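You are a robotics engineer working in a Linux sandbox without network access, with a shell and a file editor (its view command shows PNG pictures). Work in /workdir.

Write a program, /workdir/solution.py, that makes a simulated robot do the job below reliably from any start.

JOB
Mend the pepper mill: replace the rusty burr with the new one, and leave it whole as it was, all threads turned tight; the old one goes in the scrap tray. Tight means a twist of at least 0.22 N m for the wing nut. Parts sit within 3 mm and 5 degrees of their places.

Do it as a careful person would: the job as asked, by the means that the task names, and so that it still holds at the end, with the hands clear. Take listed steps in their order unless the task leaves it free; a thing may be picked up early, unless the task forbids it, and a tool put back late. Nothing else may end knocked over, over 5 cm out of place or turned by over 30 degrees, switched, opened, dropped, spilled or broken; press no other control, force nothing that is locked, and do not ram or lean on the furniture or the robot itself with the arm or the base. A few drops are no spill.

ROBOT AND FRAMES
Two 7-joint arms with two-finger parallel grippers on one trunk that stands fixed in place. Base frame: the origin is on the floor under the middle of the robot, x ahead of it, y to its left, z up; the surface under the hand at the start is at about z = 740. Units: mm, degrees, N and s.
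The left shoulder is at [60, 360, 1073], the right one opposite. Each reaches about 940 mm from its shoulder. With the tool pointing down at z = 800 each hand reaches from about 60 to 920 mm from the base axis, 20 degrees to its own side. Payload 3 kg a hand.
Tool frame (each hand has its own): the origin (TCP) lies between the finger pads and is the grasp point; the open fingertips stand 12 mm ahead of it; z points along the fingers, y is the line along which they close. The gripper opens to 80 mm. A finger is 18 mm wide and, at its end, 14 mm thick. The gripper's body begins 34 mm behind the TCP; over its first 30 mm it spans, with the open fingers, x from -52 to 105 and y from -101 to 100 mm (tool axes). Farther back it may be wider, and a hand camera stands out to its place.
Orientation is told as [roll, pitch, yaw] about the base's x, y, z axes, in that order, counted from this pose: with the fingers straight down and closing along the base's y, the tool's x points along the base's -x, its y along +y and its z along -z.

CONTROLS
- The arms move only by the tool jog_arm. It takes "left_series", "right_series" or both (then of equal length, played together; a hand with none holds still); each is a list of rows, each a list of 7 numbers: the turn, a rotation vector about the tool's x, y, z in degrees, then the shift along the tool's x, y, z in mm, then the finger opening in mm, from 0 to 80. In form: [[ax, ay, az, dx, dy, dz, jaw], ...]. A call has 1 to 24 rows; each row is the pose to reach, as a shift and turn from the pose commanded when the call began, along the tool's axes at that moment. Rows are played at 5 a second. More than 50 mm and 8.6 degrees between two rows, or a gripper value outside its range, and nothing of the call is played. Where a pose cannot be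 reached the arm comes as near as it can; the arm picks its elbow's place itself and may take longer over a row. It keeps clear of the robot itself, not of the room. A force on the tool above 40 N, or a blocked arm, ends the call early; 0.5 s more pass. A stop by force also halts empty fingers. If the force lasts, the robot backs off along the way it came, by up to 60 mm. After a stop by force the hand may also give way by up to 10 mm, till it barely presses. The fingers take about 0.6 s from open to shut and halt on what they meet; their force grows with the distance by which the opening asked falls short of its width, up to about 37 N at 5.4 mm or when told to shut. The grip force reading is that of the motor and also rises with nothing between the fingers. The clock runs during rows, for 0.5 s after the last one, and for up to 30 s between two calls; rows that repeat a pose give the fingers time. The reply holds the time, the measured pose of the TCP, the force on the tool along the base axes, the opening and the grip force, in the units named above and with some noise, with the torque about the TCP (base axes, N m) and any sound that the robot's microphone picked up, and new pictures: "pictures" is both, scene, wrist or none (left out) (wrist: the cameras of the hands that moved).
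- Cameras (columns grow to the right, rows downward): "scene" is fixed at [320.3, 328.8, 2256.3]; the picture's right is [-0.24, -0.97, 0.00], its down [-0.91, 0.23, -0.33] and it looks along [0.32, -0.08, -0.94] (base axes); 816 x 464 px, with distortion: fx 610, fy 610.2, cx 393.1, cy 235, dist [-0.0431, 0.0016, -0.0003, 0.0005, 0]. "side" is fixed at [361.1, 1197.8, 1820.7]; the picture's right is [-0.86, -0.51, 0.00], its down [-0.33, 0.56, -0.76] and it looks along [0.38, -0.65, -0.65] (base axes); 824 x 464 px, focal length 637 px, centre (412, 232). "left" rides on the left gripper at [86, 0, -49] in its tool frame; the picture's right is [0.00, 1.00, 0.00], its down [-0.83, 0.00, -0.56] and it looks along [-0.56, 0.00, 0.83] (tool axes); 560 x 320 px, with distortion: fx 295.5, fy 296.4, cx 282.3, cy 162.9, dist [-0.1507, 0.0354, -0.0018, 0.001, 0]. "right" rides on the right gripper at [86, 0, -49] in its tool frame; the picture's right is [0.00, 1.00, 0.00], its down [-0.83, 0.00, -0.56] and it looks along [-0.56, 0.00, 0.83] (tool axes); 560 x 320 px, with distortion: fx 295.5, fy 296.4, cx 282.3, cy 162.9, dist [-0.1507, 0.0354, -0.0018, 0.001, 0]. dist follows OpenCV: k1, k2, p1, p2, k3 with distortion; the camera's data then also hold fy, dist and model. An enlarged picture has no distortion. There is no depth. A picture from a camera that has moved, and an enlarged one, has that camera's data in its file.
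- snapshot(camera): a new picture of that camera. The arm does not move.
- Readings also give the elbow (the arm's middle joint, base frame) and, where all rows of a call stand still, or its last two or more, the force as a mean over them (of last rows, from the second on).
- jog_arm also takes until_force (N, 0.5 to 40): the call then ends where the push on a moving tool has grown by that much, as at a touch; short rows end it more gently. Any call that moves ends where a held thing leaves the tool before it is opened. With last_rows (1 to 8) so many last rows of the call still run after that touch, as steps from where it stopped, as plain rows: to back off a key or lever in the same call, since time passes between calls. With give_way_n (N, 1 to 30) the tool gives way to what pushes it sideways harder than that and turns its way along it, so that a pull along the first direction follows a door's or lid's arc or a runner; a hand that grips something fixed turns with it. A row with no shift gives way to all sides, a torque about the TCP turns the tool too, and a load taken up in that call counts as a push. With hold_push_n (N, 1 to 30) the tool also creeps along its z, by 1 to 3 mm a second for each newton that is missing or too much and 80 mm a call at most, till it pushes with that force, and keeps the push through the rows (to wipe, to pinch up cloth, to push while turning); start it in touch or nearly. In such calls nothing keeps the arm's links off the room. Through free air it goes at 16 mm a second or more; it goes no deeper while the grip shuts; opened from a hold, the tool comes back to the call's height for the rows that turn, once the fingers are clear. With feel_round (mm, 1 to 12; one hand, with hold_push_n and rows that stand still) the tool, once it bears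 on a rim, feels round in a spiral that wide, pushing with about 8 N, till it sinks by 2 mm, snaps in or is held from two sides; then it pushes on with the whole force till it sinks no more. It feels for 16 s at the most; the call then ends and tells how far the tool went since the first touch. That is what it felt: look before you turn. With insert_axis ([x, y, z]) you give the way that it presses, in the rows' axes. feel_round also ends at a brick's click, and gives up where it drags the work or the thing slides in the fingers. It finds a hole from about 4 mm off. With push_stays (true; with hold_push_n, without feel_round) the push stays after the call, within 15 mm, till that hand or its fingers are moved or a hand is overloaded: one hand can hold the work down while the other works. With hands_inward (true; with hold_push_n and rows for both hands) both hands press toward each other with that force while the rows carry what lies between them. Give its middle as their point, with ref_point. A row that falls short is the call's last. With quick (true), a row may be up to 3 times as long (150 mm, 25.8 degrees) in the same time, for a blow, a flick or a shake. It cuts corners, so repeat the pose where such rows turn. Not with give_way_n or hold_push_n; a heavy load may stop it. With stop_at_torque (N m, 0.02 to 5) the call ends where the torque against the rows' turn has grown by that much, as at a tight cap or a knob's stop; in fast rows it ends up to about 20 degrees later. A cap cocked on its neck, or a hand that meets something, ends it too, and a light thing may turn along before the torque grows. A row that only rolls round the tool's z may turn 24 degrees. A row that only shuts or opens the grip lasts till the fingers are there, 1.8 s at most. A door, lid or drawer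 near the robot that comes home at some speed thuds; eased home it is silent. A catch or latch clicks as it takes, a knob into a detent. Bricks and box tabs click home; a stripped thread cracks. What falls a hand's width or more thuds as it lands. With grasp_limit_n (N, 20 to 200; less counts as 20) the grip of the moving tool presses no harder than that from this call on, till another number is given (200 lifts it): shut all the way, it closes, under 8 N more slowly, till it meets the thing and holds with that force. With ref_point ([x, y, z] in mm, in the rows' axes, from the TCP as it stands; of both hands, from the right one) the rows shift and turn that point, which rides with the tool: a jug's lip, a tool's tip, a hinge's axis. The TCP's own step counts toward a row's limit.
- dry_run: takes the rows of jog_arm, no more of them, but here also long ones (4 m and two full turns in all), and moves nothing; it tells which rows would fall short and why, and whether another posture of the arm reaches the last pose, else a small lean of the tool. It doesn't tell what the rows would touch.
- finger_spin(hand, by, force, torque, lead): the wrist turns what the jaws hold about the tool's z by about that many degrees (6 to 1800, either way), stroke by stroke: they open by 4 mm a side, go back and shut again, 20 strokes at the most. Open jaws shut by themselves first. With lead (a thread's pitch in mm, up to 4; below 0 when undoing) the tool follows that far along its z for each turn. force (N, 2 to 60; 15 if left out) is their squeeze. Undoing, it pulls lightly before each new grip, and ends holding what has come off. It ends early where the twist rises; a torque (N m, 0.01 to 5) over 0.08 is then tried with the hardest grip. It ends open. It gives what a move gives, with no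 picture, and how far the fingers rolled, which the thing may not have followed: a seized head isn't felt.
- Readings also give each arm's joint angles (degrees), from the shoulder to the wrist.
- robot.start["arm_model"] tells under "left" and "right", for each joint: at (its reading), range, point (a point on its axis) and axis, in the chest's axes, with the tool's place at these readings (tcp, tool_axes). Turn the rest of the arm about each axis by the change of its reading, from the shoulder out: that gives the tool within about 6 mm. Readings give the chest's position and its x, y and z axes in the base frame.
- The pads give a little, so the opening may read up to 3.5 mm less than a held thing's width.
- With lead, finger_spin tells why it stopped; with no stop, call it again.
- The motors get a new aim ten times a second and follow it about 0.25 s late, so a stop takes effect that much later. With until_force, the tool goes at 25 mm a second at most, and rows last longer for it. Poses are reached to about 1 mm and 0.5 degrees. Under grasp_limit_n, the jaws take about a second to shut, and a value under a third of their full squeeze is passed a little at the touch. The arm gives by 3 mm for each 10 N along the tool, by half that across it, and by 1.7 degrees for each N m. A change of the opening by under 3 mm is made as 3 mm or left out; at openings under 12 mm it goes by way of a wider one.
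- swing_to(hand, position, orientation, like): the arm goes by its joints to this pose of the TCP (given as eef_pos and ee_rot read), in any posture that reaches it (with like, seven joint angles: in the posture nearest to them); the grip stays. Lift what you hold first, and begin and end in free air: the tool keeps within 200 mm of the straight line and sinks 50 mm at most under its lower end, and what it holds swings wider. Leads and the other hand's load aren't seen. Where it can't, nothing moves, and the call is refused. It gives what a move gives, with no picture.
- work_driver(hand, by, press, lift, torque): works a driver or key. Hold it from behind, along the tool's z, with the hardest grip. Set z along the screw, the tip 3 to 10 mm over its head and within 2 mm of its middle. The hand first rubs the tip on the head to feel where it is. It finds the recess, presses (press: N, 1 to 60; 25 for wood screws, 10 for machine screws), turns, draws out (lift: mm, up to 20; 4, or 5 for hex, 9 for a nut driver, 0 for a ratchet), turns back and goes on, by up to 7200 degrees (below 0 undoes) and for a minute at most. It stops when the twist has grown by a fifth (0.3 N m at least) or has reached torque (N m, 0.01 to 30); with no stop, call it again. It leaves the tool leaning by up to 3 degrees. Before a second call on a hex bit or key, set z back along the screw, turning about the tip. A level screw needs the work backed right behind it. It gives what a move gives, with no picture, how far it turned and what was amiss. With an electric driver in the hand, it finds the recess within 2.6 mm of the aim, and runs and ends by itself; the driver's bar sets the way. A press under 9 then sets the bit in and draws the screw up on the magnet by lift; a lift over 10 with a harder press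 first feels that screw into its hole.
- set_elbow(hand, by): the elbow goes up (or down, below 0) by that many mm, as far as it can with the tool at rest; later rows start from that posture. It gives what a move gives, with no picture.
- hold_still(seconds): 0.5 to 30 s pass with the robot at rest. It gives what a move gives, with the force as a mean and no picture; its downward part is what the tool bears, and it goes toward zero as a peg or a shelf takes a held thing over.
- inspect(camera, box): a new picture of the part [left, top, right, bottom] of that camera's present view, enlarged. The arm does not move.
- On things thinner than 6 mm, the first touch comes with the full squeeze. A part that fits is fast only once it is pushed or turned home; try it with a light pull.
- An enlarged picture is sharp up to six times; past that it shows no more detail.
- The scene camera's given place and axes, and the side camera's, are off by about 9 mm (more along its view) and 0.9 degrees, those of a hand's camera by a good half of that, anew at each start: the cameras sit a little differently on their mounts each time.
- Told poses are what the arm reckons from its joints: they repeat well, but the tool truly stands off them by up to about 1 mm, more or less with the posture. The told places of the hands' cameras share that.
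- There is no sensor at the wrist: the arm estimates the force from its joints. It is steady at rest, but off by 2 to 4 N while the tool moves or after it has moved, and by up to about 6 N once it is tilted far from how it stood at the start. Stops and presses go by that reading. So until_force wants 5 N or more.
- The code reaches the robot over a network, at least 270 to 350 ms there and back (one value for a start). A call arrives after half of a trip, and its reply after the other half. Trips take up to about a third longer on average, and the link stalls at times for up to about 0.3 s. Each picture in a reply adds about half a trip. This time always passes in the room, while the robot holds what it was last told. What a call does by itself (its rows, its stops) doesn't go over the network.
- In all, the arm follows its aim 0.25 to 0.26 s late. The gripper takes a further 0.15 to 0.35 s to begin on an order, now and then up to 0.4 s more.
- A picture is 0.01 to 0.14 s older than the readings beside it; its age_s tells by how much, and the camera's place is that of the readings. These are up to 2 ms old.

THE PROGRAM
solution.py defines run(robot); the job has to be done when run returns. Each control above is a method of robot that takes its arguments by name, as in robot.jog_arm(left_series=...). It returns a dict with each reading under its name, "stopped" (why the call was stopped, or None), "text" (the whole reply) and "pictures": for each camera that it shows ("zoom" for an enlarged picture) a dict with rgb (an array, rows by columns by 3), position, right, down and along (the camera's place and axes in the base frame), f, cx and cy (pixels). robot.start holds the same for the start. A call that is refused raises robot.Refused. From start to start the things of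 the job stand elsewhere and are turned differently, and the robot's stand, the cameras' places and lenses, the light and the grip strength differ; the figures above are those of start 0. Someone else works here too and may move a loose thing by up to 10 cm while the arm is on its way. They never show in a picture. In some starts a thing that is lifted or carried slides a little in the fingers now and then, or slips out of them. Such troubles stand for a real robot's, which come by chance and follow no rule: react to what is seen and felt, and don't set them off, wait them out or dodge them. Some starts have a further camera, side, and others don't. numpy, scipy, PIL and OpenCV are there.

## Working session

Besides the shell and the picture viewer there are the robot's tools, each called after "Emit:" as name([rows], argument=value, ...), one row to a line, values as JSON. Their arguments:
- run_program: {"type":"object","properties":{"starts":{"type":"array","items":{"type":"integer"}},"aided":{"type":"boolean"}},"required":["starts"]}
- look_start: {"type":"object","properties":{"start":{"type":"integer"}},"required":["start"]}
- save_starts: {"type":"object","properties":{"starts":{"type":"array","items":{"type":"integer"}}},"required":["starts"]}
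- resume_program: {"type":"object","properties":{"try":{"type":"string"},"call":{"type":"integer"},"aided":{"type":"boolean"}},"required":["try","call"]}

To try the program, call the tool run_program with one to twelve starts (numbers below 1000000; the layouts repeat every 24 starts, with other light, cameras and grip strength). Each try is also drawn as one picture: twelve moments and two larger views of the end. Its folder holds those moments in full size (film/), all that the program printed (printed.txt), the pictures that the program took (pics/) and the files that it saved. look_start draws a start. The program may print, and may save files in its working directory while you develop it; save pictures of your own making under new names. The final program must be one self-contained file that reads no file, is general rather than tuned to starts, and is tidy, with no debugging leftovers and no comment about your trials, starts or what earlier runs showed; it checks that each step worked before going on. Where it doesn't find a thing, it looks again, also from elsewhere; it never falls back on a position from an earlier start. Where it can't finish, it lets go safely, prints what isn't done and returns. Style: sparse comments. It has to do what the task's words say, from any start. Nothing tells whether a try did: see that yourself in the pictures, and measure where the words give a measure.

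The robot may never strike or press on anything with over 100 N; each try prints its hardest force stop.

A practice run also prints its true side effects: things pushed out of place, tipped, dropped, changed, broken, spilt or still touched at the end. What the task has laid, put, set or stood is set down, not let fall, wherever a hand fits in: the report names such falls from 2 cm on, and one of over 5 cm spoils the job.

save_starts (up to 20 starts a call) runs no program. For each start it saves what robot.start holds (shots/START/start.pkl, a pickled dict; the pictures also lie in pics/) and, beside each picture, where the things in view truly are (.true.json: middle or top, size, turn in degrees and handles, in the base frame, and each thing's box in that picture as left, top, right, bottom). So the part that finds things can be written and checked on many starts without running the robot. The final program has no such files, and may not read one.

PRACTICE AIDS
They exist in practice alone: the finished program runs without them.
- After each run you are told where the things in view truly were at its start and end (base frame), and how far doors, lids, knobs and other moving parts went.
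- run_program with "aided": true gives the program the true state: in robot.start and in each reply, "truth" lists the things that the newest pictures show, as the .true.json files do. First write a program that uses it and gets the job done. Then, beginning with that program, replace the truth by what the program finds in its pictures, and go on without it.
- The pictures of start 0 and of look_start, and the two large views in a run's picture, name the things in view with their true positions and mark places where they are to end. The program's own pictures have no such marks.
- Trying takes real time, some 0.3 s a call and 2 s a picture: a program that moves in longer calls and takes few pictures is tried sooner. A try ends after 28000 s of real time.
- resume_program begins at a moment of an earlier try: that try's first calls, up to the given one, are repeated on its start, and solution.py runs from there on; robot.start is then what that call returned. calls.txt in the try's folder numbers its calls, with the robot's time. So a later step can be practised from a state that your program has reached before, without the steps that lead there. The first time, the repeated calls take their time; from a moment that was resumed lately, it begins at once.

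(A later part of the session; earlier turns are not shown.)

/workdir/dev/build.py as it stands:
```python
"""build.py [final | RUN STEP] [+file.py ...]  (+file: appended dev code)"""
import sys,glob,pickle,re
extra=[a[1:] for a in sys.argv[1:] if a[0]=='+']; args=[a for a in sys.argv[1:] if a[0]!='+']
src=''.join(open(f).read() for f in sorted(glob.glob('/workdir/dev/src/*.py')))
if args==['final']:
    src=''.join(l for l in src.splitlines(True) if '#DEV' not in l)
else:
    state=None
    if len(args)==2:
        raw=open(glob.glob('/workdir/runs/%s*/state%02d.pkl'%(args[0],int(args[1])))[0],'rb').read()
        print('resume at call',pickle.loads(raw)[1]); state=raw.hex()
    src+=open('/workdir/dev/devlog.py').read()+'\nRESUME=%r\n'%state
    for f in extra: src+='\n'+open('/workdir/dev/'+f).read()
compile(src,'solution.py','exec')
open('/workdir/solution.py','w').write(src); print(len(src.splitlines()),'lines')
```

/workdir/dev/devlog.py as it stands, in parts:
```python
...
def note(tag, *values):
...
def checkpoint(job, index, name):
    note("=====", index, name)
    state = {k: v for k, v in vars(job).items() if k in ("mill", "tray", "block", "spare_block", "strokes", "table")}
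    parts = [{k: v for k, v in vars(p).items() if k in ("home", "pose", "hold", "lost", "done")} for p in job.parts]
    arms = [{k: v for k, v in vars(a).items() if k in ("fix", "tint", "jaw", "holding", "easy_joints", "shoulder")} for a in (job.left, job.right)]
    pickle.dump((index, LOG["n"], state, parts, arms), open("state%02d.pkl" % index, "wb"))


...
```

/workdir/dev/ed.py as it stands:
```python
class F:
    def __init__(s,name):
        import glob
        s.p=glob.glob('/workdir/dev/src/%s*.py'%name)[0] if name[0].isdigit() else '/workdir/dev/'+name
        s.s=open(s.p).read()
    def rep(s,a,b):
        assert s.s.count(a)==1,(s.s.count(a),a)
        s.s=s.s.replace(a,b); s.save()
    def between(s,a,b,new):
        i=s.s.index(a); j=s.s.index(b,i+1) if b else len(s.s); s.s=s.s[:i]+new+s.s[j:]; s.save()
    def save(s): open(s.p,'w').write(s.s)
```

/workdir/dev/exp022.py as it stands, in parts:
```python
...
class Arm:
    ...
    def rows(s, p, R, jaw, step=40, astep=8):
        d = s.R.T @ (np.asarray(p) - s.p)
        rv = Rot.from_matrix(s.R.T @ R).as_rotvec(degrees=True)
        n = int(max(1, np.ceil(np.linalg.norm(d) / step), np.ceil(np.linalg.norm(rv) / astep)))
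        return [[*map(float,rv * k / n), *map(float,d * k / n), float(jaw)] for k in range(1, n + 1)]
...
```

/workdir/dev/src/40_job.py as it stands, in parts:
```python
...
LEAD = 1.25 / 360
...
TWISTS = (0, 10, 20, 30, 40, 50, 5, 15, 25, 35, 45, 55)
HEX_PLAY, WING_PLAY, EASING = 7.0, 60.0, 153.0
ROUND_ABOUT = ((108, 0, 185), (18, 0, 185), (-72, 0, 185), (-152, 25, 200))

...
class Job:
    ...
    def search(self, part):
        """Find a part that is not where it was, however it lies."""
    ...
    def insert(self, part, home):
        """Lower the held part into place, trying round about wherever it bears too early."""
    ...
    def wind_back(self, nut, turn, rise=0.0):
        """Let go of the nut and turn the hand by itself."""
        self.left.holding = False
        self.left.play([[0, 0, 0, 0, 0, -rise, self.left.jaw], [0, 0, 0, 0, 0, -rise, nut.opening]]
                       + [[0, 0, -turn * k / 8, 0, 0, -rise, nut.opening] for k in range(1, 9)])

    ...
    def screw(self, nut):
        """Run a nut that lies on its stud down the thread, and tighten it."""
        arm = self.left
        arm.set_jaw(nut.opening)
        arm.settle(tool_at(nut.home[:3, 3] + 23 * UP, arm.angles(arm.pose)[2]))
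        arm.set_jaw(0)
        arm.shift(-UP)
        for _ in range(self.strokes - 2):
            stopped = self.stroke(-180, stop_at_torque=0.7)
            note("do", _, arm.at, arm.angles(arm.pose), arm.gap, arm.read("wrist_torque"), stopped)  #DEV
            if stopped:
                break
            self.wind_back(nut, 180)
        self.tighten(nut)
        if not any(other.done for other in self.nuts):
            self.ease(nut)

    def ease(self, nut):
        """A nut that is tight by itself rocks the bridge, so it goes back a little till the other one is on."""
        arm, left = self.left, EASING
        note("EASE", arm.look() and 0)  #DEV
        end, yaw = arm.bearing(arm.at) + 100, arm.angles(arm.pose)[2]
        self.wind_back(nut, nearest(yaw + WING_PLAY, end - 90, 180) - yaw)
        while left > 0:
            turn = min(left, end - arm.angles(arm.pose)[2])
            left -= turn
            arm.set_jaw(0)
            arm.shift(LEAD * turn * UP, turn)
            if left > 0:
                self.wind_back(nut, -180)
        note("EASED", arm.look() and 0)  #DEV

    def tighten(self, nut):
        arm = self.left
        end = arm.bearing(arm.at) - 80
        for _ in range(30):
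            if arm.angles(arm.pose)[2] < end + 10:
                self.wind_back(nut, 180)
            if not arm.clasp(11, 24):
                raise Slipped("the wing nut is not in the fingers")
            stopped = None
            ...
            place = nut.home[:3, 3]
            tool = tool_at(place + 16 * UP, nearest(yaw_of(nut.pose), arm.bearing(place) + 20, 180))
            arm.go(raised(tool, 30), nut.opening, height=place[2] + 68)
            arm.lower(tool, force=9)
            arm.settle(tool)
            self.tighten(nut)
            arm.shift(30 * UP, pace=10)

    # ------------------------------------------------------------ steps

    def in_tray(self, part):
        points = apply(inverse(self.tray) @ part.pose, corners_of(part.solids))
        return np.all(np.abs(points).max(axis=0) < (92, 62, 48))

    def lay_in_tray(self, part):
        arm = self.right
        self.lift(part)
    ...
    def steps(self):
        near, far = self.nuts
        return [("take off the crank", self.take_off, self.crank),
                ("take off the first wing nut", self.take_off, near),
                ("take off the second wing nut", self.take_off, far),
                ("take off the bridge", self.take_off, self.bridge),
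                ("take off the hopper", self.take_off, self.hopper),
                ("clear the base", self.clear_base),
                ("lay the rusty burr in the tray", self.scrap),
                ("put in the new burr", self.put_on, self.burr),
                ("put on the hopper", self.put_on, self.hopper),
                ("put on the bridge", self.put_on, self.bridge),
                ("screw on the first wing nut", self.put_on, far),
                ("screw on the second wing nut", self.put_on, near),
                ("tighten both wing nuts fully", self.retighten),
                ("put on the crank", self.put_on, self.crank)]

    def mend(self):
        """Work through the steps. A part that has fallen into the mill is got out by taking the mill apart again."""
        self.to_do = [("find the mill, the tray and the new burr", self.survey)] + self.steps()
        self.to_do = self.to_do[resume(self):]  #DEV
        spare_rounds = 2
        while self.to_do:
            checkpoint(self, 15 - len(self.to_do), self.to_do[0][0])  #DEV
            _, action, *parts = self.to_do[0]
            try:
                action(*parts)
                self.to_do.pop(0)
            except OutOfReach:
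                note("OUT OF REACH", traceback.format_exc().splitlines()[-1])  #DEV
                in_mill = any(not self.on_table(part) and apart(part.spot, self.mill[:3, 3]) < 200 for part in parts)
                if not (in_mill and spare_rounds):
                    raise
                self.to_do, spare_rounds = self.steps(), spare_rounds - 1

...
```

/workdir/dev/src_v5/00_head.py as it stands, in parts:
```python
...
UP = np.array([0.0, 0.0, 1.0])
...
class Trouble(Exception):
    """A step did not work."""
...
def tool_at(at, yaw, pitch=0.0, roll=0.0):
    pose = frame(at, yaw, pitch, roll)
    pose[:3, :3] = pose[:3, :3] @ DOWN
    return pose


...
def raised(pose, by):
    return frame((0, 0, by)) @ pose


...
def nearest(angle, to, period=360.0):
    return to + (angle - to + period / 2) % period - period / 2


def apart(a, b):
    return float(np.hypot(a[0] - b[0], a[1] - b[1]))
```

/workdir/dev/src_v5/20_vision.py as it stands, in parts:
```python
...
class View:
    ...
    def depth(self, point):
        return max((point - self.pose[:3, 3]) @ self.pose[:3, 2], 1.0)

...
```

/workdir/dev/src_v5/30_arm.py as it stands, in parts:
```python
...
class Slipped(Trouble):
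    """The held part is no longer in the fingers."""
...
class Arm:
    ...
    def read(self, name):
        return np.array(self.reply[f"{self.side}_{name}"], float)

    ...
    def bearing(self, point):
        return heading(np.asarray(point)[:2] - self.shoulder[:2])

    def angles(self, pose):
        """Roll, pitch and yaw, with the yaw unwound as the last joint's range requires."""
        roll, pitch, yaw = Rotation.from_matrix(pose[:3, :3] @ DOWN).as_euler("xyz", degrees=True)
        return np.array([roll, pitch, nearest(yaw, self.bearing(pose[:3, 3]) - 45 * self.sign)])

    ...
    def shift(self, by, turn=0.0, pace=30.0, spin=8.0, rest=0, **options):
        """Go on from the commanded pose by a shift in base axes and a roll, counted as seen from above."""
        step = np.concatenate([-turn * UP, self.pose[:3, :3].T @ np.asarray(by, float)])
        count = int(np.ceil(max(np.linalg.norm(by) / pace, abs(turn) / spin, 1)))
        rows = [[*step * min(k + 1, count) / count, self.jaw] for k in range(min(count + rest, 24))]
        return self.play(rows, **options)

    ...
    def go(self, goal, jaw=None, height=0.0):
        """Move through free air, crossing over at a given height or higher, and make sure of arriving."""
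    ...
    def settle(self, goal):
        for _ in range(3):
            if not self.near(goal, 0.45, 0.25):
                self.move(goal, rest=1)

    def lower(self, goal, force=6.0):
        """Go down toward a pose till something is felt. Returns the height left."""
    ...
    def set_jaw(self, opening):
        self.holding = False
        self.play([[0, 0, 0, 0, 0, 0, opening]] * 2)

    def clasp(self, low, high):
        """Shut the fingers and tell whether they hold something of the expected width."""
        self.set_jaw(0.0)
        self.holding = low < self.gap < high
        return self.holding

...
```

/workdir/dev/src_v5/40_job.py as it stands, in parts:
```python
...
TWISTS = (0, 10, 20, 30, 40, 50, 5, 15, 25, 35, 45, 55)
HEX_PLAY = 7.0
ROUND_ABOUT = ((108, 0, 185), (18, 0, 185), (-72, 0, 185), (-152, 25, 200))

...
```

Emit:
run_program(starts=[53,64,58,54,56,57], aided=true)

```text
start 53: the program ran to its end; ended at 842 s after 292 calls; force stops 0; side effects: none; picture: runs/049_start53/film.png
truly, at the start (base frame, mm): burr middle [751.0, -54.0, 813.0], turned -115.0 degrees; green hopper middle [800.0, 120.0, 840.0], turned -90.0 degrees; red bridge middle [800.0, 120.0, 883.0], turned -90.0 degrees; crank middle [833.0, 101.0, 927.0], turned -30.0 degrees; wing nut middle [800.0, 180.0, 892.0], turned -90.0 degrees; wing nut middle [800.0, 60.0, 892.0], turned -90.0 degrees; rusty burr middle [800.0, 120.0, 861.0], turned -90.0 degrees; scrap tray top [820.0, -195.0, 744.0], turned -90.0 degrees
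truly, at the end (base frame, mm): burr middle [751.0, -54.0, 813.0], turned -115.0 degrees; green hopper middle [800.0, 120.0, 840.0], turned -90.0 degrees; red bridge middle [801.0, 119.0, 883.0], turned -90.0 degrees; crank middle [700.0, 570.0, 757.0], turned 28.0 degrees; wing nut middle [800.0, 180.0, 893.0], turned 63.0 degrees; wing nut middle [800.0, 60.0, 892.0], turned -169.0 degrees; rusty burr middle [800.0, 120.0, 861.0], turned -90.0 degrees; scrap tray top [820.0, -195.0, 744.0], turned -90.0 degrees
Stopped: experiment over. Not done: take off the second wing nut; take off the bridge; take off the hopper; clear the base; lay the rusty burr in the tray; put in the new burr; put on the hopper; put on the bridge; screw on the first wing nut; screw on the second wing nut; tighten both wing nuts fully; put on the crank.

start 64: the program ran to its end; ended at 810 s after 299 calls; force stops 0; side effects: none; picture: runs/049_start64/film.png
truly, at the start (base frame, mm): burr middle [776.0, -53.0, 813.0], turned -103.0 degrees; green hopper middle [800.0, 120.0, 840.0], turned -90.0 degrees; red bridge middle [800.0, 120.0, 883.0], turned -90.0 degrees; crank middle [833.0, 101.0, 927.0], turned -30.0 degrees; wing nut middle [800.0, 180.0, 892.0], turned -90.0 degrees; wing nut middle [800.0, 60.0, 892.0], turned -90.0 degrees; rusty burr middle [800.0, 120.0, 861.0], turned -90.0 degrees; scrap tray top [820.0, -195.0, 744.0], turned -90.0 degrees
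truly, at the end (base frame, mm): burr middle [776.0, -53.0, 813.0], turned -103.0 degrees; green hopper middle [800.0, 120.0, 840.0], turned -90.0 degrees; red bridge middle [801.0, 119.0, 883.0], turned -90.0 degrees; crank middle [700.0, 571.0, 757.0], turned 29.0 degrees; wing nut middle [800.0, 180.0, 893.0], turned 63.0 degrees; wing nut middle [800.0, 60.0, 892.0], turned -162.0 degrees; rusty burr middle [800.0, 120.0, 861.0], turned -90.0 degrees; scrap tray top [820.0, -195.0, 744.0], turned -90.0 degrees
Stopped: experiment over. Not done: take off the second wing nut; take off the bridge; take off the hopper; clear the base; lay the rusty burr in the tray; put in the new burr; put on the hopper; put on the bridge; screw on the first wing nut; screw on the second wing nut; tighten both wing nuts fully; put on the crank.

start 58: the program ran to its end; ended at 847 s after 287 calls; force stops 0; side effects: none; picture: runs/049_start58/film.png
truly, at the start (base frame, mm): burr middle [643.0, -37.0, 813.0], turned -74.0 degrees; green hopper middle [800.0, 120.0, 840.0], turned -90.0 degrees; red bridge middle [800.0, 120.0, 883.0], turned -90.0 degrees; crank middle [833.0, 101.0, 927.0], turned -30.0 degrees; wing nut middle [800.0, 180.0, 892.0], turned -90.0 degrees; wing nut middle [800.0, 60.0, 892.0], turned -90.0 degrees; rusty burr middle [800.0, 120.0, 861.0], turned -90.0 degrees; scrap tray top [820.0, -195.0, 744.0], turned -90.0 degrees; spindle block middle [643.0, -37.0, 750.0], turned -74.0 degrees
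truly, at the end (base frame, mm): burr middle [643.0, -37.0, 813.0], turned -74.0 degrees; green hopper middle [800.0, 120.0, 840.0], turned -90.0 degrees; red bridge middle [801.0, 119.0, 883.0], turned -90.0 degrees; crank middle [701.0, 571.0, 757.0], turned 28.0 degrees; wing nut middle [800.0, 180.0, 893.0], turned -143.0 degrees; wing nut middle [800.0, 60.0, 892.0], turned -177.0 degrees; rusty burr middle [800.0, 120.0, 861.0], turned -90.0 degrees; scrap tray top [820.0, -195.0, 744.0], turned -90.0 degrees
Stopped: experiment over. Not done: take off the second wing nut; take off the bridge; take off the hopper; clear the base; lay the rusty burr in the tray; put in the new burr; put on the hopper; put on the bridge; screw on the first wing nut; screw on the second wing nut; tighten both wing nuts fully; put on the crank.

start 54: the program ran to its end; ended at 1142 s after 439 calls; force stops 0; side effects: none; picture: runs/049_start54/film.png
truly, at the start (base frame, mm): burr middle [671.0, -23.0, 813.0], turned -85.0 degrees; green hopper middle [800.0, 120.0, 840.0], turned -90.0 degrees; red bridge middle [800.0, 120.0, 883.0], turned -90.0 degrees; crank middle [833.0, 101.0, 927.0], turned -30.0 degrees; wing nut middle [800.0, 180.0, 892.0], turned -90.0 degrees; wing nut middle [800.0, 60.0, 892.0], turned -90.0 degrees; rusty burr middle [800.0, 120.0, 861.0], turned -90.0 degrees; scrap tray top [820.0, -195.0, 744.0], turned -90.0 degrees; spindle block middle [671.0, -23.0, 750.0], turned -85.0 degrees
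truly, at the end (base frame, mm): burr middle [800.0, 120.0, 861.0], turned -75.0 degrees; green hopper middle [800.0, 119.0, 840.0], turned -99.0 degrees; red bridge middle [801.0, 119.0, 883.0], turned -90.0 degrees; crank middle [700.0, 570.0, 757.0], turned 29.0 degrees; wing nut middle [800.0, 180.0, 893.0], turned -149.0 degrees; wing nut middle [800.0, 60.0, 892.0], turned 180.0 degrees; rusty burr middle [819.0, -195.0, 757.0], turned 91.0 degrees; scrap tray top [820.0, -195.0, 744.0], turned -90.0 degrees
Stopped: experiment over. Not done: tighten both wing nuts fully; put on the crank.

start 56: the program ran to its end; ended at 1224 s after 471 calls; force stops 0; side effects: none; picture: runs/049_start56/film.png
truly, at the start (base frame, mm): burr middle [700.0, -9.0, 813.0], turned -122.0 degrees; green hopper middle [800.0, 120.0, 840.0], turned -90.0 degrees; red bridge middle [800.0, 120.0, 883.0], turned -90.0 degrees; crank middle [833.0, 101.0, 927.0], turned -30.0 degrees; wing nut middle [800.0, 180.0, 892.0], turned -90.0 degrees; wing nut middle [800.0, 60.0, 892.0], turned -90.0 degrees; rusty burr middle [800.0, 120.0, 861.0], turned -90.0 degrees; scrap tray top [820.0, -195.0, 744.0], turned -90.0 degrees
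truly, at the end (base frame, mm): burr middle [800.0, 120.0, 861.0], turned -110.0 degrees; green hopper middle [801.0, 119.0, 840.0], turned -99.0 degrees; red bridge middle [800.0, 119.0, 883.0], turned -91.0 degrees; crank middle [697.0, 281.0, 757.0], turned 6.0 degrees; wing nut middle [800.0, 180.0, 893.0], turned -155.0 degrees; wing nut middle [800.0, 60.0, 892.0], turned -155.0 degrees; rusty burr middle [821.0, -195.0, 757.0], turned 91.0 degrees; scrap tray top [820.0, -195.0, 744.0], turned -90.0 degrees
Stopped: experiment over. Not done: tighten both wing nuts fully; put on the crank.

start 57: the program ran to its end; ended at 1099 s after 420 calls; force stops 0; side effects: none; picture: runs/049_start57/film.png
truly, at the start (base frame, mm): burr middle [664.0, 42.0, 813.0], turned -116.0 degrees; green hopper middle [800.0, 120.0, 840.0], turned -90.0 degrees; red bridge middle [800.0, 120.0, 883.0], turned -90.0 degrees; crank middle [833.0, 101.0, 927.0], turned -30.0 degrees; wing nut middle [800.0, 180.0, 892.0], turned -90.0 degrees; wing nut middle [800.0, 60.0, 892.0], turned -90.0 degrees; rusty burr middle [800.0, 120.0, 861.0], turned -90.0 degrees; scrap tray top [820.0, -195.0, 744.0], turned -90.0 degrees
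truly, at the end (base frame, mm): burr middle [801.0, 119.0, 861.0], turned -110.0 degrees; green hopper middle [800.0, 119.0, 840.0], turned -90.0 degrees; red bridge middle [801.0, 120.0, 883.0], turned -90.0 degrees; crank middle [700.0, 570.0, 757.0], turned 28.0 degrees; wing nut middle [800.0, 180.0, 893.0], turned 84.0 degrees; wing nut middle [800.0, 60.0, 892.0], turned -119.0 degrees; rusty burr middle [820.0, -195.0, 757.0], turned 92.0 degrees; scrap tray top [820.0, -195.0, 744.0], turned -90.0 degrees
Stopped: experiment over. Not done: tighten both wing nuts fully; put on the crank.
```

```bash
cd /workdir; grep -h KEYS runs/049_start53/log.txt | head -1 | cut -c1-500; grep -h SPINTEXT runs/049_start53/log.txt | head -2 | cut -c1-1100; for s in 53 64 58 54 56 57; do echo "## $s"; grep -E " SPIN |SOUND" runs/049_start$s/log.txt | cut -c12-100 | tr '\n' ';'; echo; grep -o "SPINTEXT.\{0,260\}" runs/049_start$s/log.txt | cut -c10-200 | head -0;  grep " DEPTH " runs/049_start$s/log.txt | awk '{printf "%s %d z%d %s; ", $4,$5,$7-890,$8}'; echo; done
```

```text
 177  476.7 KEYS {'name': 'wing nut', 'centre': [800.0, 60.0, 893.0], 'size': [37.0, 18.0, 21.0], 'yaw': -124.0, 'tilt': 0, 'foot_top_z': [883.0, 904.0]}
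 178  523.5 SPINTEXT 'time_s: 523.5\nleft_eef_pos: [799.5, 59.5, 900.9]\nleft_ee_rot: [0.2, 0.3, -151.6]\nleft_contact_force: [0.1, 0.2, 0.7]\nleft_mean force: [0.05, 0.18, 0.97]\nleft_wrist_torque: [-0.17, 0.1, 0.04]\nleft_finger_gap: 44.2\nleft_grip_force: 0.1\nleft_joint angles: [7.6, 66.8, 34.3, 44.2, -32.4, 75.3, -120.0]\nleft_elbow: [367.9, 272.0, 1134.8]\nright_eef_pos: [380.7, -499.3, 1099.1]\nright_ee_rot: [-0.3, 0.3, 0.0]\nright_contact_force: [1.7, 2.5, -1.5]\nright_mean force: [1.76, 2.48, -1.41]\nright_wrist_torque: [-0.28, 0.18, 0.08]\nright_finger_gap: 79.9\nright_grip_force: 0.0\nright_joint angles: [-30.0, -37.3, 5.9, 149.2, 3.5, 68.1, -26.6]\nright_elbow: [-44.9, -289.8, 1373.9]\nchest position: [0.2, -0.2, 1073.0' 'the twist at the wrist rose to the torque asked for'
 180  541.2 SPINTEXT 'time_s: 541.2\nleft_eef_pos: [799.3, 59.5, 904.8]\nleft_ee_rot: [0.1, 0.3, -168.8]\nleft_contact_force: [1.4, 0.7, 0.2]\nleft_mean force: [1.47, 0.72, 0.23]\nleft_wrist_torque: [-0.23, 0.24, 0.07]\nleft_finger_gap: 24.4\nleft_grip_force: 0.0\nleft_joint angles: [8.0, 66.3, 33.3, 44.2, -31.4, 75.5, -137.5]\nleft_elbow: [368.0, 271.0, 1136.9]\nright_eef_pos: [380.7, -499.3, 1099.1]\nright_ee_rot: [-0.3, 0.3, 0.0]\nright_contact_force: [1.3, 1.8, -1.8]\nright_mean force: [1.38, 1.77, -1.77]\nright_wrist_torque: [-0.18, 0.14, 0.1]\nright_finger_gap: 79.9\nright_grip_force: 0.2\nright_joint angles: [-30.0, -37.3, 5.9, 149.2, 3.4, 68.1, -26.6]\nright_elbow: [-44.9, -289.8, 1373.9]\nchest position: [0.2, -0.2, 1073.0' 'the twist at the wrist rose to the torque asked for'
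## 53
 SPIN before F -124.00 883.00 893.00 78.10 898.80; SPIN after F -168.00 881.00 892.00 -151.60 900.90; SPIN after F -169.00 881.00 892.00 -168.80 904.80; SPIN before N -63.00 883.00 893.00 86.50 898.40; SPIN after N 127.00 882.00 893.00 -83.80 901.30; SPIN after N 122.00 882.00 893.00 -87.50 901.60; SPIN after N 117.00 882.00 893.00 -92.40 901.90; SPIN after N 113.00 882.00 893.00 -96.60 902.10;
N 113 z3 -0.09; N 113 z3 0.19; N 112 z3 0.24; N 110 z3 0.69; N 105 z3 0.75; N 101 z3 0.67; N 96 z3 0.60; N 91 z3 0.78; N 86 z3 0.57; N 81 z3 0.67; N 77 z3 0.67; N 72 z3 0.64; N 67 z3 0.83; N 62 z3 0.99; F -169 z2 -0.11; F -169 z2 0.01; F -169 z2 0.30; F -169 z2 0.81; F -169 z2 1.19; 
## 64
 SPIN before F -125.00 883.00 893.00 77.80 898.40; SPIN after F -150.00 881.00 892.00 -141.20 898.60; SPIN after F -161.00 881.00 892.00 -145.00 900.80; SPIN before N -62.00 883.00 893.00 86.40 898.00; SPIN after N 108.00 882.00 893.00 -101.70 900.40; SPIN after N 105.00 882.00 893.00 -106.00 900.50; SPIN after N 100.00 882.00 893.00 -109.30 900.70; SPIN after N 96.00 882.00 893.00 -113.10 901.00;
N 96 z3 0.03; N 96 z3 0.19; N 96 z3 0.19; N 95 z3 0.64; N 91 z3 0.76; N 86 z3 0.82; N 81 z3 0.81; N 77 z3 0.72; N 72 z3 0.90; N 67 z3 0.88; N 63 z3 0.96; N 63 z3 1.23; F -161 z2 -0.04; F -161 z2 0.00; F -161 z2 0.30; F -161 z2 0.99; F -162 z2 1.04; 
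## 58
 SPIN before F -79.00 883.00 893.00 78.20 897.60; SPIN after F -161.00 881.00 892.00 -142.90 897.90; SPIN after F -178.00 881.00 892.00 -207.30 902.30; SPIN before N -60.00 883.00 893.00 86.30 897.20; SPIN after N -70.00 883.00 893.00 81.40 897.50; SPIN after N -77.00 883.00 893.00 71.10 898.10; SPIN after N -86.00 883.00 893.00 64.50 898.50; SPIN after N -92.00 883.00 893.00 56.60 898.90;
N -91 z3 0.02; N -92 z3 0.27; N -92 z3 0.35; N -94 z3 0.50; N -99 z3 0.56; N -104 z3 0.52; N -109 z3 0.55; N -114 z3 0.54; N -119 z3 0.64; N -124 z3 0.64; N -128 z3 0.67; N -133 z3 0.66; N -138 z3 0.65; N -143 z3 0.75; F -177 z2 0.08; F -177 z2 0.28; F -177 z2 0.50; F -177 z2 1.07; 
## 54
 SPIN before F -124.00 883.00 893.00 78.20 897.20; SPIN after F -161.00 881.00 892.00 -145.10 898.60; SPIN after F 179.00 881.00 892.00 -29.50 902.60; SPIN before N -60.00 883.00 893.00 86.20 897.60; SPIN after N -73.00 883.00 893.00 76.70 897.80; SPIN after N -81.00 883.00 893.00 67.10 897.90; SPIN after N -90.00 883.00 893.00 58.30 898.30; SPIN after N -97.00 883.00 893.00 51.50 898.70;
N -97 z3 -0.03; N -97 z3 0.13; N -98 z3 0.03; N -101 z3 0.28; N -105 z3 0.30; N -110 z3 0.45; N -115 z3 0.38; N -120 z3 0.35; N -125 z3 0.38; N -130 z3 0.30; N -135 z3 0.37; N -139 z3 0.45; N -144 z3 0.52; N -149 z3 0.59; F 180 z2 0.09; F 180 z2 0.19; F 180 z2 0.52; F 180 z2 1.04; 
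## 56
 SOUND heard: thud; SPIN before F -107.00 883.00 893.00 78.80 898.80; SPIN after F -141.00 881.00 892.00 -128.60 899.60; SPIN after F -155.00 881.00 892.00 -176.70 904.30; SPIN before N -61.00 883.00 893.00 87.10 899.10; SPIN after N -75.00 883.00 893.00 74.80 899.10; SPIN after N -86.00 883.00 893.00 65.60 899.50; SPIN after N -96.00 883.00 893.00 53.40 899.70; SPIN after N -102.00 883.00 893.00 47.50 900.00;
N -102 z3 0.02; N -102 z3 0.13; N -103 z3 0.38; N -107 z3 0.42; N -112 z3 0.41; N -117 z3 0.42; N -121 z3 0.53; N -127 z3 0.52; N -131 z3 0.53; N -136 z3 0.61; N -141 z3 0.64; N -146 z3 0.68; N -150 z3 0.66; N -155 z3 0.63; F -154 z2 -0.04; F -154 z2 0.14; F -154 z2 0.31; F -154 z2 0.86; F -154 z2 1.23; 
## 57
 SPIN before F -124.00 883.00 893.00 77.90 897.70; SPIN after F -119.00 881.00 892.00 -150.00 898.90; SPIN after F -119.00 881.00 892.00 -150.50 899.00; SPIN before N -66.00 883.00 893.00 86.70 898.70; SPIN after N 116.00 882.00 893.00 -46.90 899.00; SPIN after N 113.00 882.00 893.00 -51.40 901.10; SPIN after N 111.00 882.00 893.00 -83.10 904.60; SPIN after N 105.00 882.00 893.00 -88.60 904.60;
N 105 z3 -0.03; N 105 z3 0.30; N 105 z3 0.51; N 102 z3 0.47; N 97 z3 0.50; N 92 z3 0.42; N 87 z3 0.49; N 84 z3 0.86; N 84 z3 1.26; F -119 z2 0.02; F -119 z2 0.03; F -119 z2 0.37; F -119 z2 0.91; F -119 z2 1.22; 
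```

```bash
cd /workdir
cat > dev/seat.py <<'E'
# DEV: map hard stops on the untouched mill
_take_off = Job.take_off
TURN = {}


def see(self, nut):
    arm = self.left
    for t in arm.reply["truth"]:
        if t["name"] == "wing nut" and apart(t["centre"], nut.home[:3, 3]) < 10:
            key = id(nut)
            TURN[key] = nearest(t["yaw"], TURN.get(key, -90))
            return -90 - TURN[key]


def drive(self, nut, to, step=12, tag=""):
    """Turn the nut to depth `to` (deg past its first place), or to a hard stop."""
    arm = self.left
    place, yaw = nut.home[:3, 3], TURN.get(id(nut), -90)
    sense = -1 if to > -90 - yaw else 1
    name = "N" if place[1] > 120 else "F"
    tool = tool_at(place + (15.5 + LEAD * (yaw + 90)) * UP, nearest(yaw + 22 * sense, arm.bearing(place) + 10, 180))
    arm.go(raised(tool, 30), nut.opening, height=place[2] + 68)
    arm.lower(tool, force=9)
    arm.settle(tool)
    arm.shift((0, 0, 0), 2 * sense, rest=2)
    free = arm.read("wrist_torque")[2]
    arm.set_jaw(0)
    d, stuck = -90 - yaw, 0
    note("SEAT", "\n" + name + tag + ":")
    for _ in range(80):
        left = abs(to - d)
        if (to - d) * sense > -4:
            break
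        turn = min(left, 80 if sense > 0 or d < -220 else step) if not stuck else 4
        if abs(arm.angles(arm.pose)[2] + sense * turn - arm.bearing(place) + 40) > 145:
            self.wind_back(nut, -180 * sense)
            arm.set_jaw(0)
        stopped = arm.shift(LEAD * sense * turn * UP, sense * turn, spin=6, rest=2, pictures="wrist", stop_at_torque=1.2)
        now = see(self, nut)
        now = d if now is None else now
        twist = arm.read("wrist_torque")[2] - free
        note("SEAT", "%d:%.1f" % (now, twist) + ("(g%.0f)" % arm.gap) * (arm.gap > 17.5) + "!" * bool(stopped))
        stuck = stuck + 1 if sense < 0 and twist > 0.7 and abs(now - d) < 0.5 * turn else 0
        d = now
        if twist > 1.8 or stuck > 4 or arm.gap > 23:
            break
    arm.set_jaw(nut.opening)
    arm.shift(30 * UP, pace=10)
    return d


def take_off(self, part):
    _take_off(self, part)
    N, F = self.nuts
    drive(self, F, -600)
    drive(self, N, 500)
    drive(self, F, 500)
    drive(self, N, -400)
    drive(self, F, 500, tag=" direct")
    drive(self, F, -300)
    drive(self, F, 500, tag=" again")
    drive(self, F, 110 if self.block[1, 3] < -28 else 30)
    drive(self, N, 500)
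    drive(self, F, 500)
    raise Trouble("experiment over")


Job.take_off = take_off
E
python dev/build.py +seat.py
```

```text
1852 lines
```

Emit:
run_program(starts=[53,64,56,57], aided=true)

```text
start 53: the program ran to its end; ended at 700 s after 299 calls; force stops 0; side effects: none; picture: runs/050_start53/film.png
truly, at the start (base frame, mm): burr middle [751.0, -54.0, 813.0], turned -115.0 degrees; green hopper middle [800.0, 120.0, 840.0], turned -90.0 degrees; red bridge middle [800.0, 120.0, 883.0], turned -90.0 degrees; crank middle [833.0, 101.0, 927.0], turned -30.0 degrees; wing nut middle [800.0, 180.0, 892.0], turned -90.0 degrees; wing nut middle [800.0, 60.0, 892.0], turned -90.0 degrees; rusty burr middle [800.0, 120.0, 861.0], turned -90.0 degrees; scrap tray top [820.0, -195.0, 744.0], turned -90.0 degrees
truly, at the end (base frame, mm): burr middle [751.0, -54.0, 813.0], turned -115.0 degrees; green hopper middle [800.0, 120.0, 840.0], turned -90.0 degrees; red bridge middle [799.0, 120.0, 883.0], turned -90.0 degrees; crank middle [700.0, 570.0, 757.0], turned 29.0 degrees; wing nut middle [800.0, 180.0, 892.0], turned 110.0 degrees; wing nut middle [800.0, 60.0, 893.0], turned -84.0 degrees; rusty burr middle [800.0, 120.0, 861.0], turned -91.0 degrees; scrap tray top [820.0, -195.0, 744.0], turned -90.0 degrees
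Stopped: experiment over. Not done: take off the crank; take off the first wing nut; take off the second wing nut; take off the bridge; take off the hopper; clear the base; lay the rusty burr in the tray; put in the new burr; put on the hopper; put on the bridge; screw on the first wing nut; screw on the second wing nut; tighten both wing nuts fully; put on the crank.

start 64: the program ran to its end; ended at 662 s after 291 calls; force stops 0; side effects: none; picture: runs/050_start64/film.png
truly, at the start (base frame, mm): burr middle [776.0, -53.0, 813.0], turned -103.0 degrees; green hopper middle [800.0, 120.0, 840.0], turned -90.0 degrees; red bridge middle [800.0, 120.0, 883.0], turned -90.0 degrees; crank middle [833.0, 101.0, 927.0], turned -30.0 degrees; wing nut middle [800.0, 180.0, 892.0], turned -90.0 degrees; wing nut middle [800.0, 60.0, 892.0], turned -90.0 degrees; rusty burr middle [800.0, 120.0, 861.0], turned -90.0 degrees; scrap tray top [820.0, -195.0, 744.0], turned -90.0 degrees
truly, at the end (base frame, mm): burr middle [776.0, -53.0, 813.0], turned -103.0 degrees; green hopper middle [800.0, 120.0, 840.0], turned -90.0 degrees; red bridge middle [799.0, 121.0, 883.0], turned -90.0 degrees; crank middle [700.0, 571.0, 757.0], turned 29.0 degrees; wing nut middle [800.0, 180.0, 892.0], turned 110.0 degrees; wing nut middle [800.0, 60.0, 893.0], turned -84.0 degrees; rusty burr middle [800.0, 120.0, 861.0], turned -89.0 degrees; scrap tray top [820.0, -195.0, 744.0], turned -90.0 degrees
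Stopped: experiment over. Not done: take off the crank; take off the first wing nut; take off the second wing nut; take off the bridge; take off the hopper; clear the base; lay the rusty burr in the tray; put in the new burr; put on the hopper; put on the bridge; screw on the first wing nut; screw on the second wing nut; tighten both wing nuts fully; put on the crank.

start 56: the program ran to its end; ended at 707 s after 300 calls; force stops 0; side effects: none; picture: runs/050_start56/film.png
truly, at the start (base frame, mm): burr middle [700.0, -9.0, 813.0], turned -122.0 degrees; green hopper middle [800.0, 120.0, 840.0], turned -90.0 degrees; red bridge middle [800.0, 120.0, 883.0], turned -90.0 degrees; crank middle [833.0, 101.0, 927.0], turned -30.0 degrees; wing nut middle [800.0, 180.0, 892.0], turned -90.0 degrees; wing nut middle [800.0, 60.0, 892.0], turned -90.0 degrees; rusty burr middle [800.0, 120.0, 861.0], turned -90.0 degrees; scrap tray top [820.0, -195.0, 744.0], turned -90.0 degrees
truly, at the end (base frame, mm): burr middle [700.0, -9.0, 813.0], turned -122.0 degrees; green hopper middle [800.0, 120.0, 840.0], turned -90.0 degrees; red bridge middle [799.0, 120.0, 883.0], turned -90.0 degrees; crank middle [685.0, 359.0, 752.0], turned -176.0 degrees; wing nut middle [800.0, 180.0, 892.0], turned 111.0 degrees; wing nut middle [800.0, 60.0, 893.0], turned -84.0 degrees; rusty burr middle [799.0, 120.0, 861.0], turned -90.0 degrees; scrap tray top [820.0, -195.0, 744.0], turned -90.0 degrees
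Stopped: experiment over. Not done: take off the crank; take off the first wing nut; take off the second wing nut; take off the bridge; take off the hopper; clear the base; lay the rusty burr in the tray; put in the new burr; put on the hopper; put on the bridge; screw on the first wing nut; screw on the second wing nut; tighten both wing nuts fully; put on the crank.

start 57: the program ran to its end; ended at 683 s after 301 calls; force stops 0; side effects: none; picture: runs/050_start57/film.png
truly, at the start (base frame, mm): burr middle [664.0, 42.0, 813.0], turned -116.0 degrees; green hopper middle [800.0, 120.0, 840.0], turned -90.0 degrees; red bridge middle [800.0, 120.0, 883.0], turned -90.0 degrees; crank middle [833.0, 101.0, 927.0], turned -30.0 degrees; wing nut middle [800.0, 180.0, 892.0], turned -90.0 degrees; wing nut middle [800.0, 60.0, 892.0], turned -90.0 degrees; rusty burr middle [800.0, 120.0, 861.0], turned -90.0 degrees; scrap tray top [820.0, -195.0, 744.0], turned -90.0 degrees
truly, at the end (base frame, mm): burr middle [664.0, 42.0, 813.0], turned -116.0 degrees; green hopper middle [800.0, 120.0, 840.0], turned -90.0 degrees; red bridge middle [799.0, 120.0, 883.0], turned -90.0 degrees; crank middle [700.0, 570.0, 757.0], turned 28.0 degrees; wing nut middle [800.0, 180.0, 892.0], turned 110.0 degrees; wing nut middle [800.0, 60.0, 893.0], turned -84.0 degrees; rusty burr middle [799.0, 120.0, 861.0], turned -90.0 degrees; scrap tray top [820.0, -195.0, 744.0], turned -90.0 degrees
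Stopped: experiment over. Not done: take off the crank; take off the first wing nut; take off the second wing nut; take off the bridge; take off the hopper; clear the base; lay the rusty burr in the tray; put in the new burr; put on the hopper; put on the bridge; screw on the first wing nut; screw on the second wing nut; tighten both wing nuts fully; put on the crank.
```

```bash
cd /workdir && cat > dev/seatstat.py <<'E'
import glob,re,sys
for d in sorted(glob.glob('/workdir/runs/%s*'%sys.argv[1])):
    if len(sys.argv)>2 and d.split('start')[-1] not in sys.argv[2:]: continue
    t=open(d+'/log.txt').read(); out='## '+d.split('start')[-1]
    for m in re.finditer(r' SEAT (\n?.*)|SOUND (.*)',t): out+=' '+(m[1] or m[2])
    print(out)
E
python dev/seatstat.py 050 53 57
```

```text
## 53 
F: -80:0.1 -161:0.0 -241:-0.1 -321:-0.1 -401:0.1 -481:-0.0 -561:-0.1 -600:0.0 
N: 12:-0.1 24:0.0 36:0.0 48:-0.1 60:-0.2 73:-0.1 84:-0.1 96:-0.1 108:-0.1 120:-0.1 132:-0.0 144:-0.1 156:-0.0 164:0.2 165:0.6! 165:1.1(g21)! 165:2.0(g22) 
F: -520:-0.1 -439:0.1 -360:0.0 -281:-0.1 -201:0.1 -189:0.2 -178:0.2 -166:0.2 -155:0.1 -144:0.2 -135:0.2 -123:0.2 -111:0.2 -99:0.2 -88:0.2 -77:0.4 -65:0.4 -53:0.3 -42:0.5 -30:0.4 -18:0.5 -6:0.5 -6:1.0(g19)! -6:1.5(g21) -5:1.8(g23) 
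N: 162:-0.5! 83:-0.7 0:-0.1 -83:-0.2 -167:-0.1 -247:-0.2 -328:-0.1 -400:-0.1 
F direct: -6:1.1 -6:1.6 -6:1.6(g19) -5:1.7(g21) -5:2.3(g24) 
F: -86:0.0 -166:0.2 -246:0.1 -300:0.1 
F again: -219:-0.0 -207:-0.0 -196:-0.0 -183:0.0 -171:-0.0 -159:0.0 -147:-0.0 -135:0.0 -123:-0.1 -111:-0.1 -99:-0.1 -87:-0.0 -75:-0.1 -63:-0.1 -51:-0.1 -39:-0.1 -27:-0.2 -15:-0.1 -6:-0.0 -6:1.1 -6:1.4(g18) -5:1.6(g20) -5:1.9(g22) 
F: -6:0.9 -6:1.3 -6:1.6(g20) -5:1.7(g21) -5:2.1(g24) 
N: -320:0.0 -240:0.1 -159:0.1 -148:0.1 -135:0.1 -123:0.1 -111:0.1 -99:0.0 -87:0.0 -75:0.0 -63:0.1 -51:0.1 -39:-0.0 -27:0.1 -15:-0.1 -3:0.1 9:0.2 20:0.1 31:0.2 41:0.1 49:0.3 61:0.3 71:0.4 83:0.5 94:0.6 105:0.9 116:0.9 128:1.1 139:1.2 150:1.3 158:1.4(g19) 160:2.0(g24) 
F: -6:0.9 -6:1.3(g18) -6:1.5(g20) -5:1.8(g22)
## 57 
F: -80:0.1 -160:-0.0 -240:-0.0 -320:0.1 -401:0.1 -481:-0.1 -560:0.0 -601:0.0 
N: 12:-0.0 24:-0.1 36:-0.2 48:-0.2 60:-0.2 72:-0.1 84:-0.1 96:-0.2 108:-0.1 120:-0.1 132:-0.2 144:0.0 156:-0.1 164:0.1 165:1.3 165:1.4(g19) 165:1.5(g22) 165:1.9(g24) 
F: -521:0.1 -441:-0.0 -361:0.1 -282:0.2 -203:0.2 -191:0.3 -179:0.3 -168:0.2 -160:0.2 -148:0.3 -136:0.2 -124:0.2 -112:0.2 -101:0.3 -90:0.3 -78:0.2 -66:0.3 -55:0.4 -43:0.5 -31:0.6 -20:0.6 -8:0.6 -6:1.2(g20) -6:1.7(g22) -5:1.8(g25) 
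N: 158:-0.1! 154:-0.2! 76:-0.4 -8:-0.1 -88:-0.0 -168:-0.1 -249:-0.1 -329:-0.0 -402:-0.1 
F direct: -6:0.9 -6:1.3(g18) -6:1.4(g20) -5:1.7(g22) -5:2.1(g25) 
F: -86:-0.1 -166:-0.1 -246:-0.0 -300:-0.0 
F again: -220:-0.1 -208:-0.0 -196:-0.1 -184:-0.0 -171:0.0 -160:0.0 -148:-0.1 -136:-0.1 -124:-0.1 -111:-0.2 -100:-0.1 -88:-0.1 -75:-0.1 -63:-0.1 -52:-0.1 -40:-0.2 -28:-0.0 -16:-0.1 -6:0.2 -6:1.1 -6:1.4(g18) -6:1.6(g20) -5:1.8(g22) 
F: -6:1.0 -6:1.2(g18) -6:1.5(g20) -5:1.6(g22) -5:2.1(g25) 
N: -322:-0.1 -242:-0.2 -162:-0.1 -150:-0.1 -138:-0.1 -126:-0.2 -114:-0.1 -102:-0.1 -89:-0.2 -78:-0.1 -66:-0.1 -54:-0.3 -42:-0.2 -29:-0.1 -17:-0.1 -6:-0.2 6:-0.2 18:-0.0 28:0.0 37:0.1 47:0.1 58:0.3 69:0.3 80:0.4 91:0.5 102:0.4 114:0.7 124:0.7 135:0.9 144:1.0(g19) 154:1.2(g20) 160:1.5(g23) 
F: -6:0.8 -6:1.2(g18) -6:1.4(g20) -5:1.8(g22) -5:2.0(g25)
```

```bash
cd /workdir
cat > /tmp/e.py <<'E'
import sys; sys.path.insert(0,'/workdir/dev')
from ed import F
f=F('40')
f.between('''        self.tighten(nut)
        if not any(other.done''','''    # ------------------------------------------------------------ steps''','''        self.tighten(nut)

    def tighten(self, nut):
        """Turn the nut on till it comes up hard. It may rub on the bridge long before that."""
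        arm, felt, twists = self.left, False, []
        end = arm.bearing(arm.at) - 80
        for _ in range(8):
            self.wind_back(nut, 180 * (arm.angles(arm.pose)[2] < end + 10))
            free = arm.read("wrist_torque")[2]
            note("TW grip", free)  #DEV
            if not arm.clasp(11, 24):
                raise Slipped("the wing nut is not in the fingers")
            while arm.angles(arm.pose)[2] > end + 5:
                if not felt:
                    turn = max(end - arm.angles(arm.pose)[2], -92)
                    felt = arm.shift(LEAD * turn * UP, turn, spin=4, stop_at_torque=0.55)
                    continue
                arm.shift(-4 * LEAD * UP, -4, rest=2, pictures="wrist")
                twists.append(arm.read("wrist_torque")[2] - free)
                note("TW", twists[-1], arm.gap, arm.angles(arm.pose)[2], [t["yaw"] for t in arm.reply["truth"] if t["name"] == "wing nut" and apart(t["centre"], arm.at) < 10], arm.read("contact_force"))  #DEV
                if twists[-1] > (2.1 if any(other.done for other in self.nuts) else 1.2) or arm.gap > 26:
                    arm.set_jaw(nut.opening)
                    note("TW end", arm.read("wrist_torque")[2] - free)  #DEV
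                    return
        raise Trouble("the wing nut does not get tight")

''')
f.rep('''HEX_PLAY, WING_PLAY, EASING = 7.0, 60.0, 153.0
''','''HEX_PLAY = 7.0
''')
f.rep('''                ("tighten both wing nuts fully", self.retighten),
''','')
f.rep("checkpoint(self, 15 - len","checkpoint(self, 14 - len")
E
python /tmp/e.py && cat > dev/twstat.py <<'E'
import glob,re,sys
for d in sorted(glob.glob('/workdir/runs/%s*'%sys.argv[1])):
    if len(sys.argv)>2 and d.split('start')[-1] not in sys.argv[2:]: continue
    out='## '+d.split('start')[-1]; rows=[]
    for l in open(d+'/log.txt'):
        if ' TW grip' in l: rows.append('|')
        elif ' TW end' in l: out+='\n  %s ... %s end %s'%(sum(r!='|' for r in rows),' '.join(rows[-17:]),l.split()[-1]); rows=[]
        elif ' TW ' in l:
            m=re.search(r'TW (\S+) (\S+) (\S+) \[(\S*)\]',l); rows.append('%s:%.1f'%(m[4][:-2],float(m[1]))+('(g%.0f)'%float(m[2]) if float(m[2])>19 else ''))
        elif 'SOUND' in l and 'thud' not in l: out+=' '+l
    print(out)
E
python dev/build.py
```

```text
1747 lines
```

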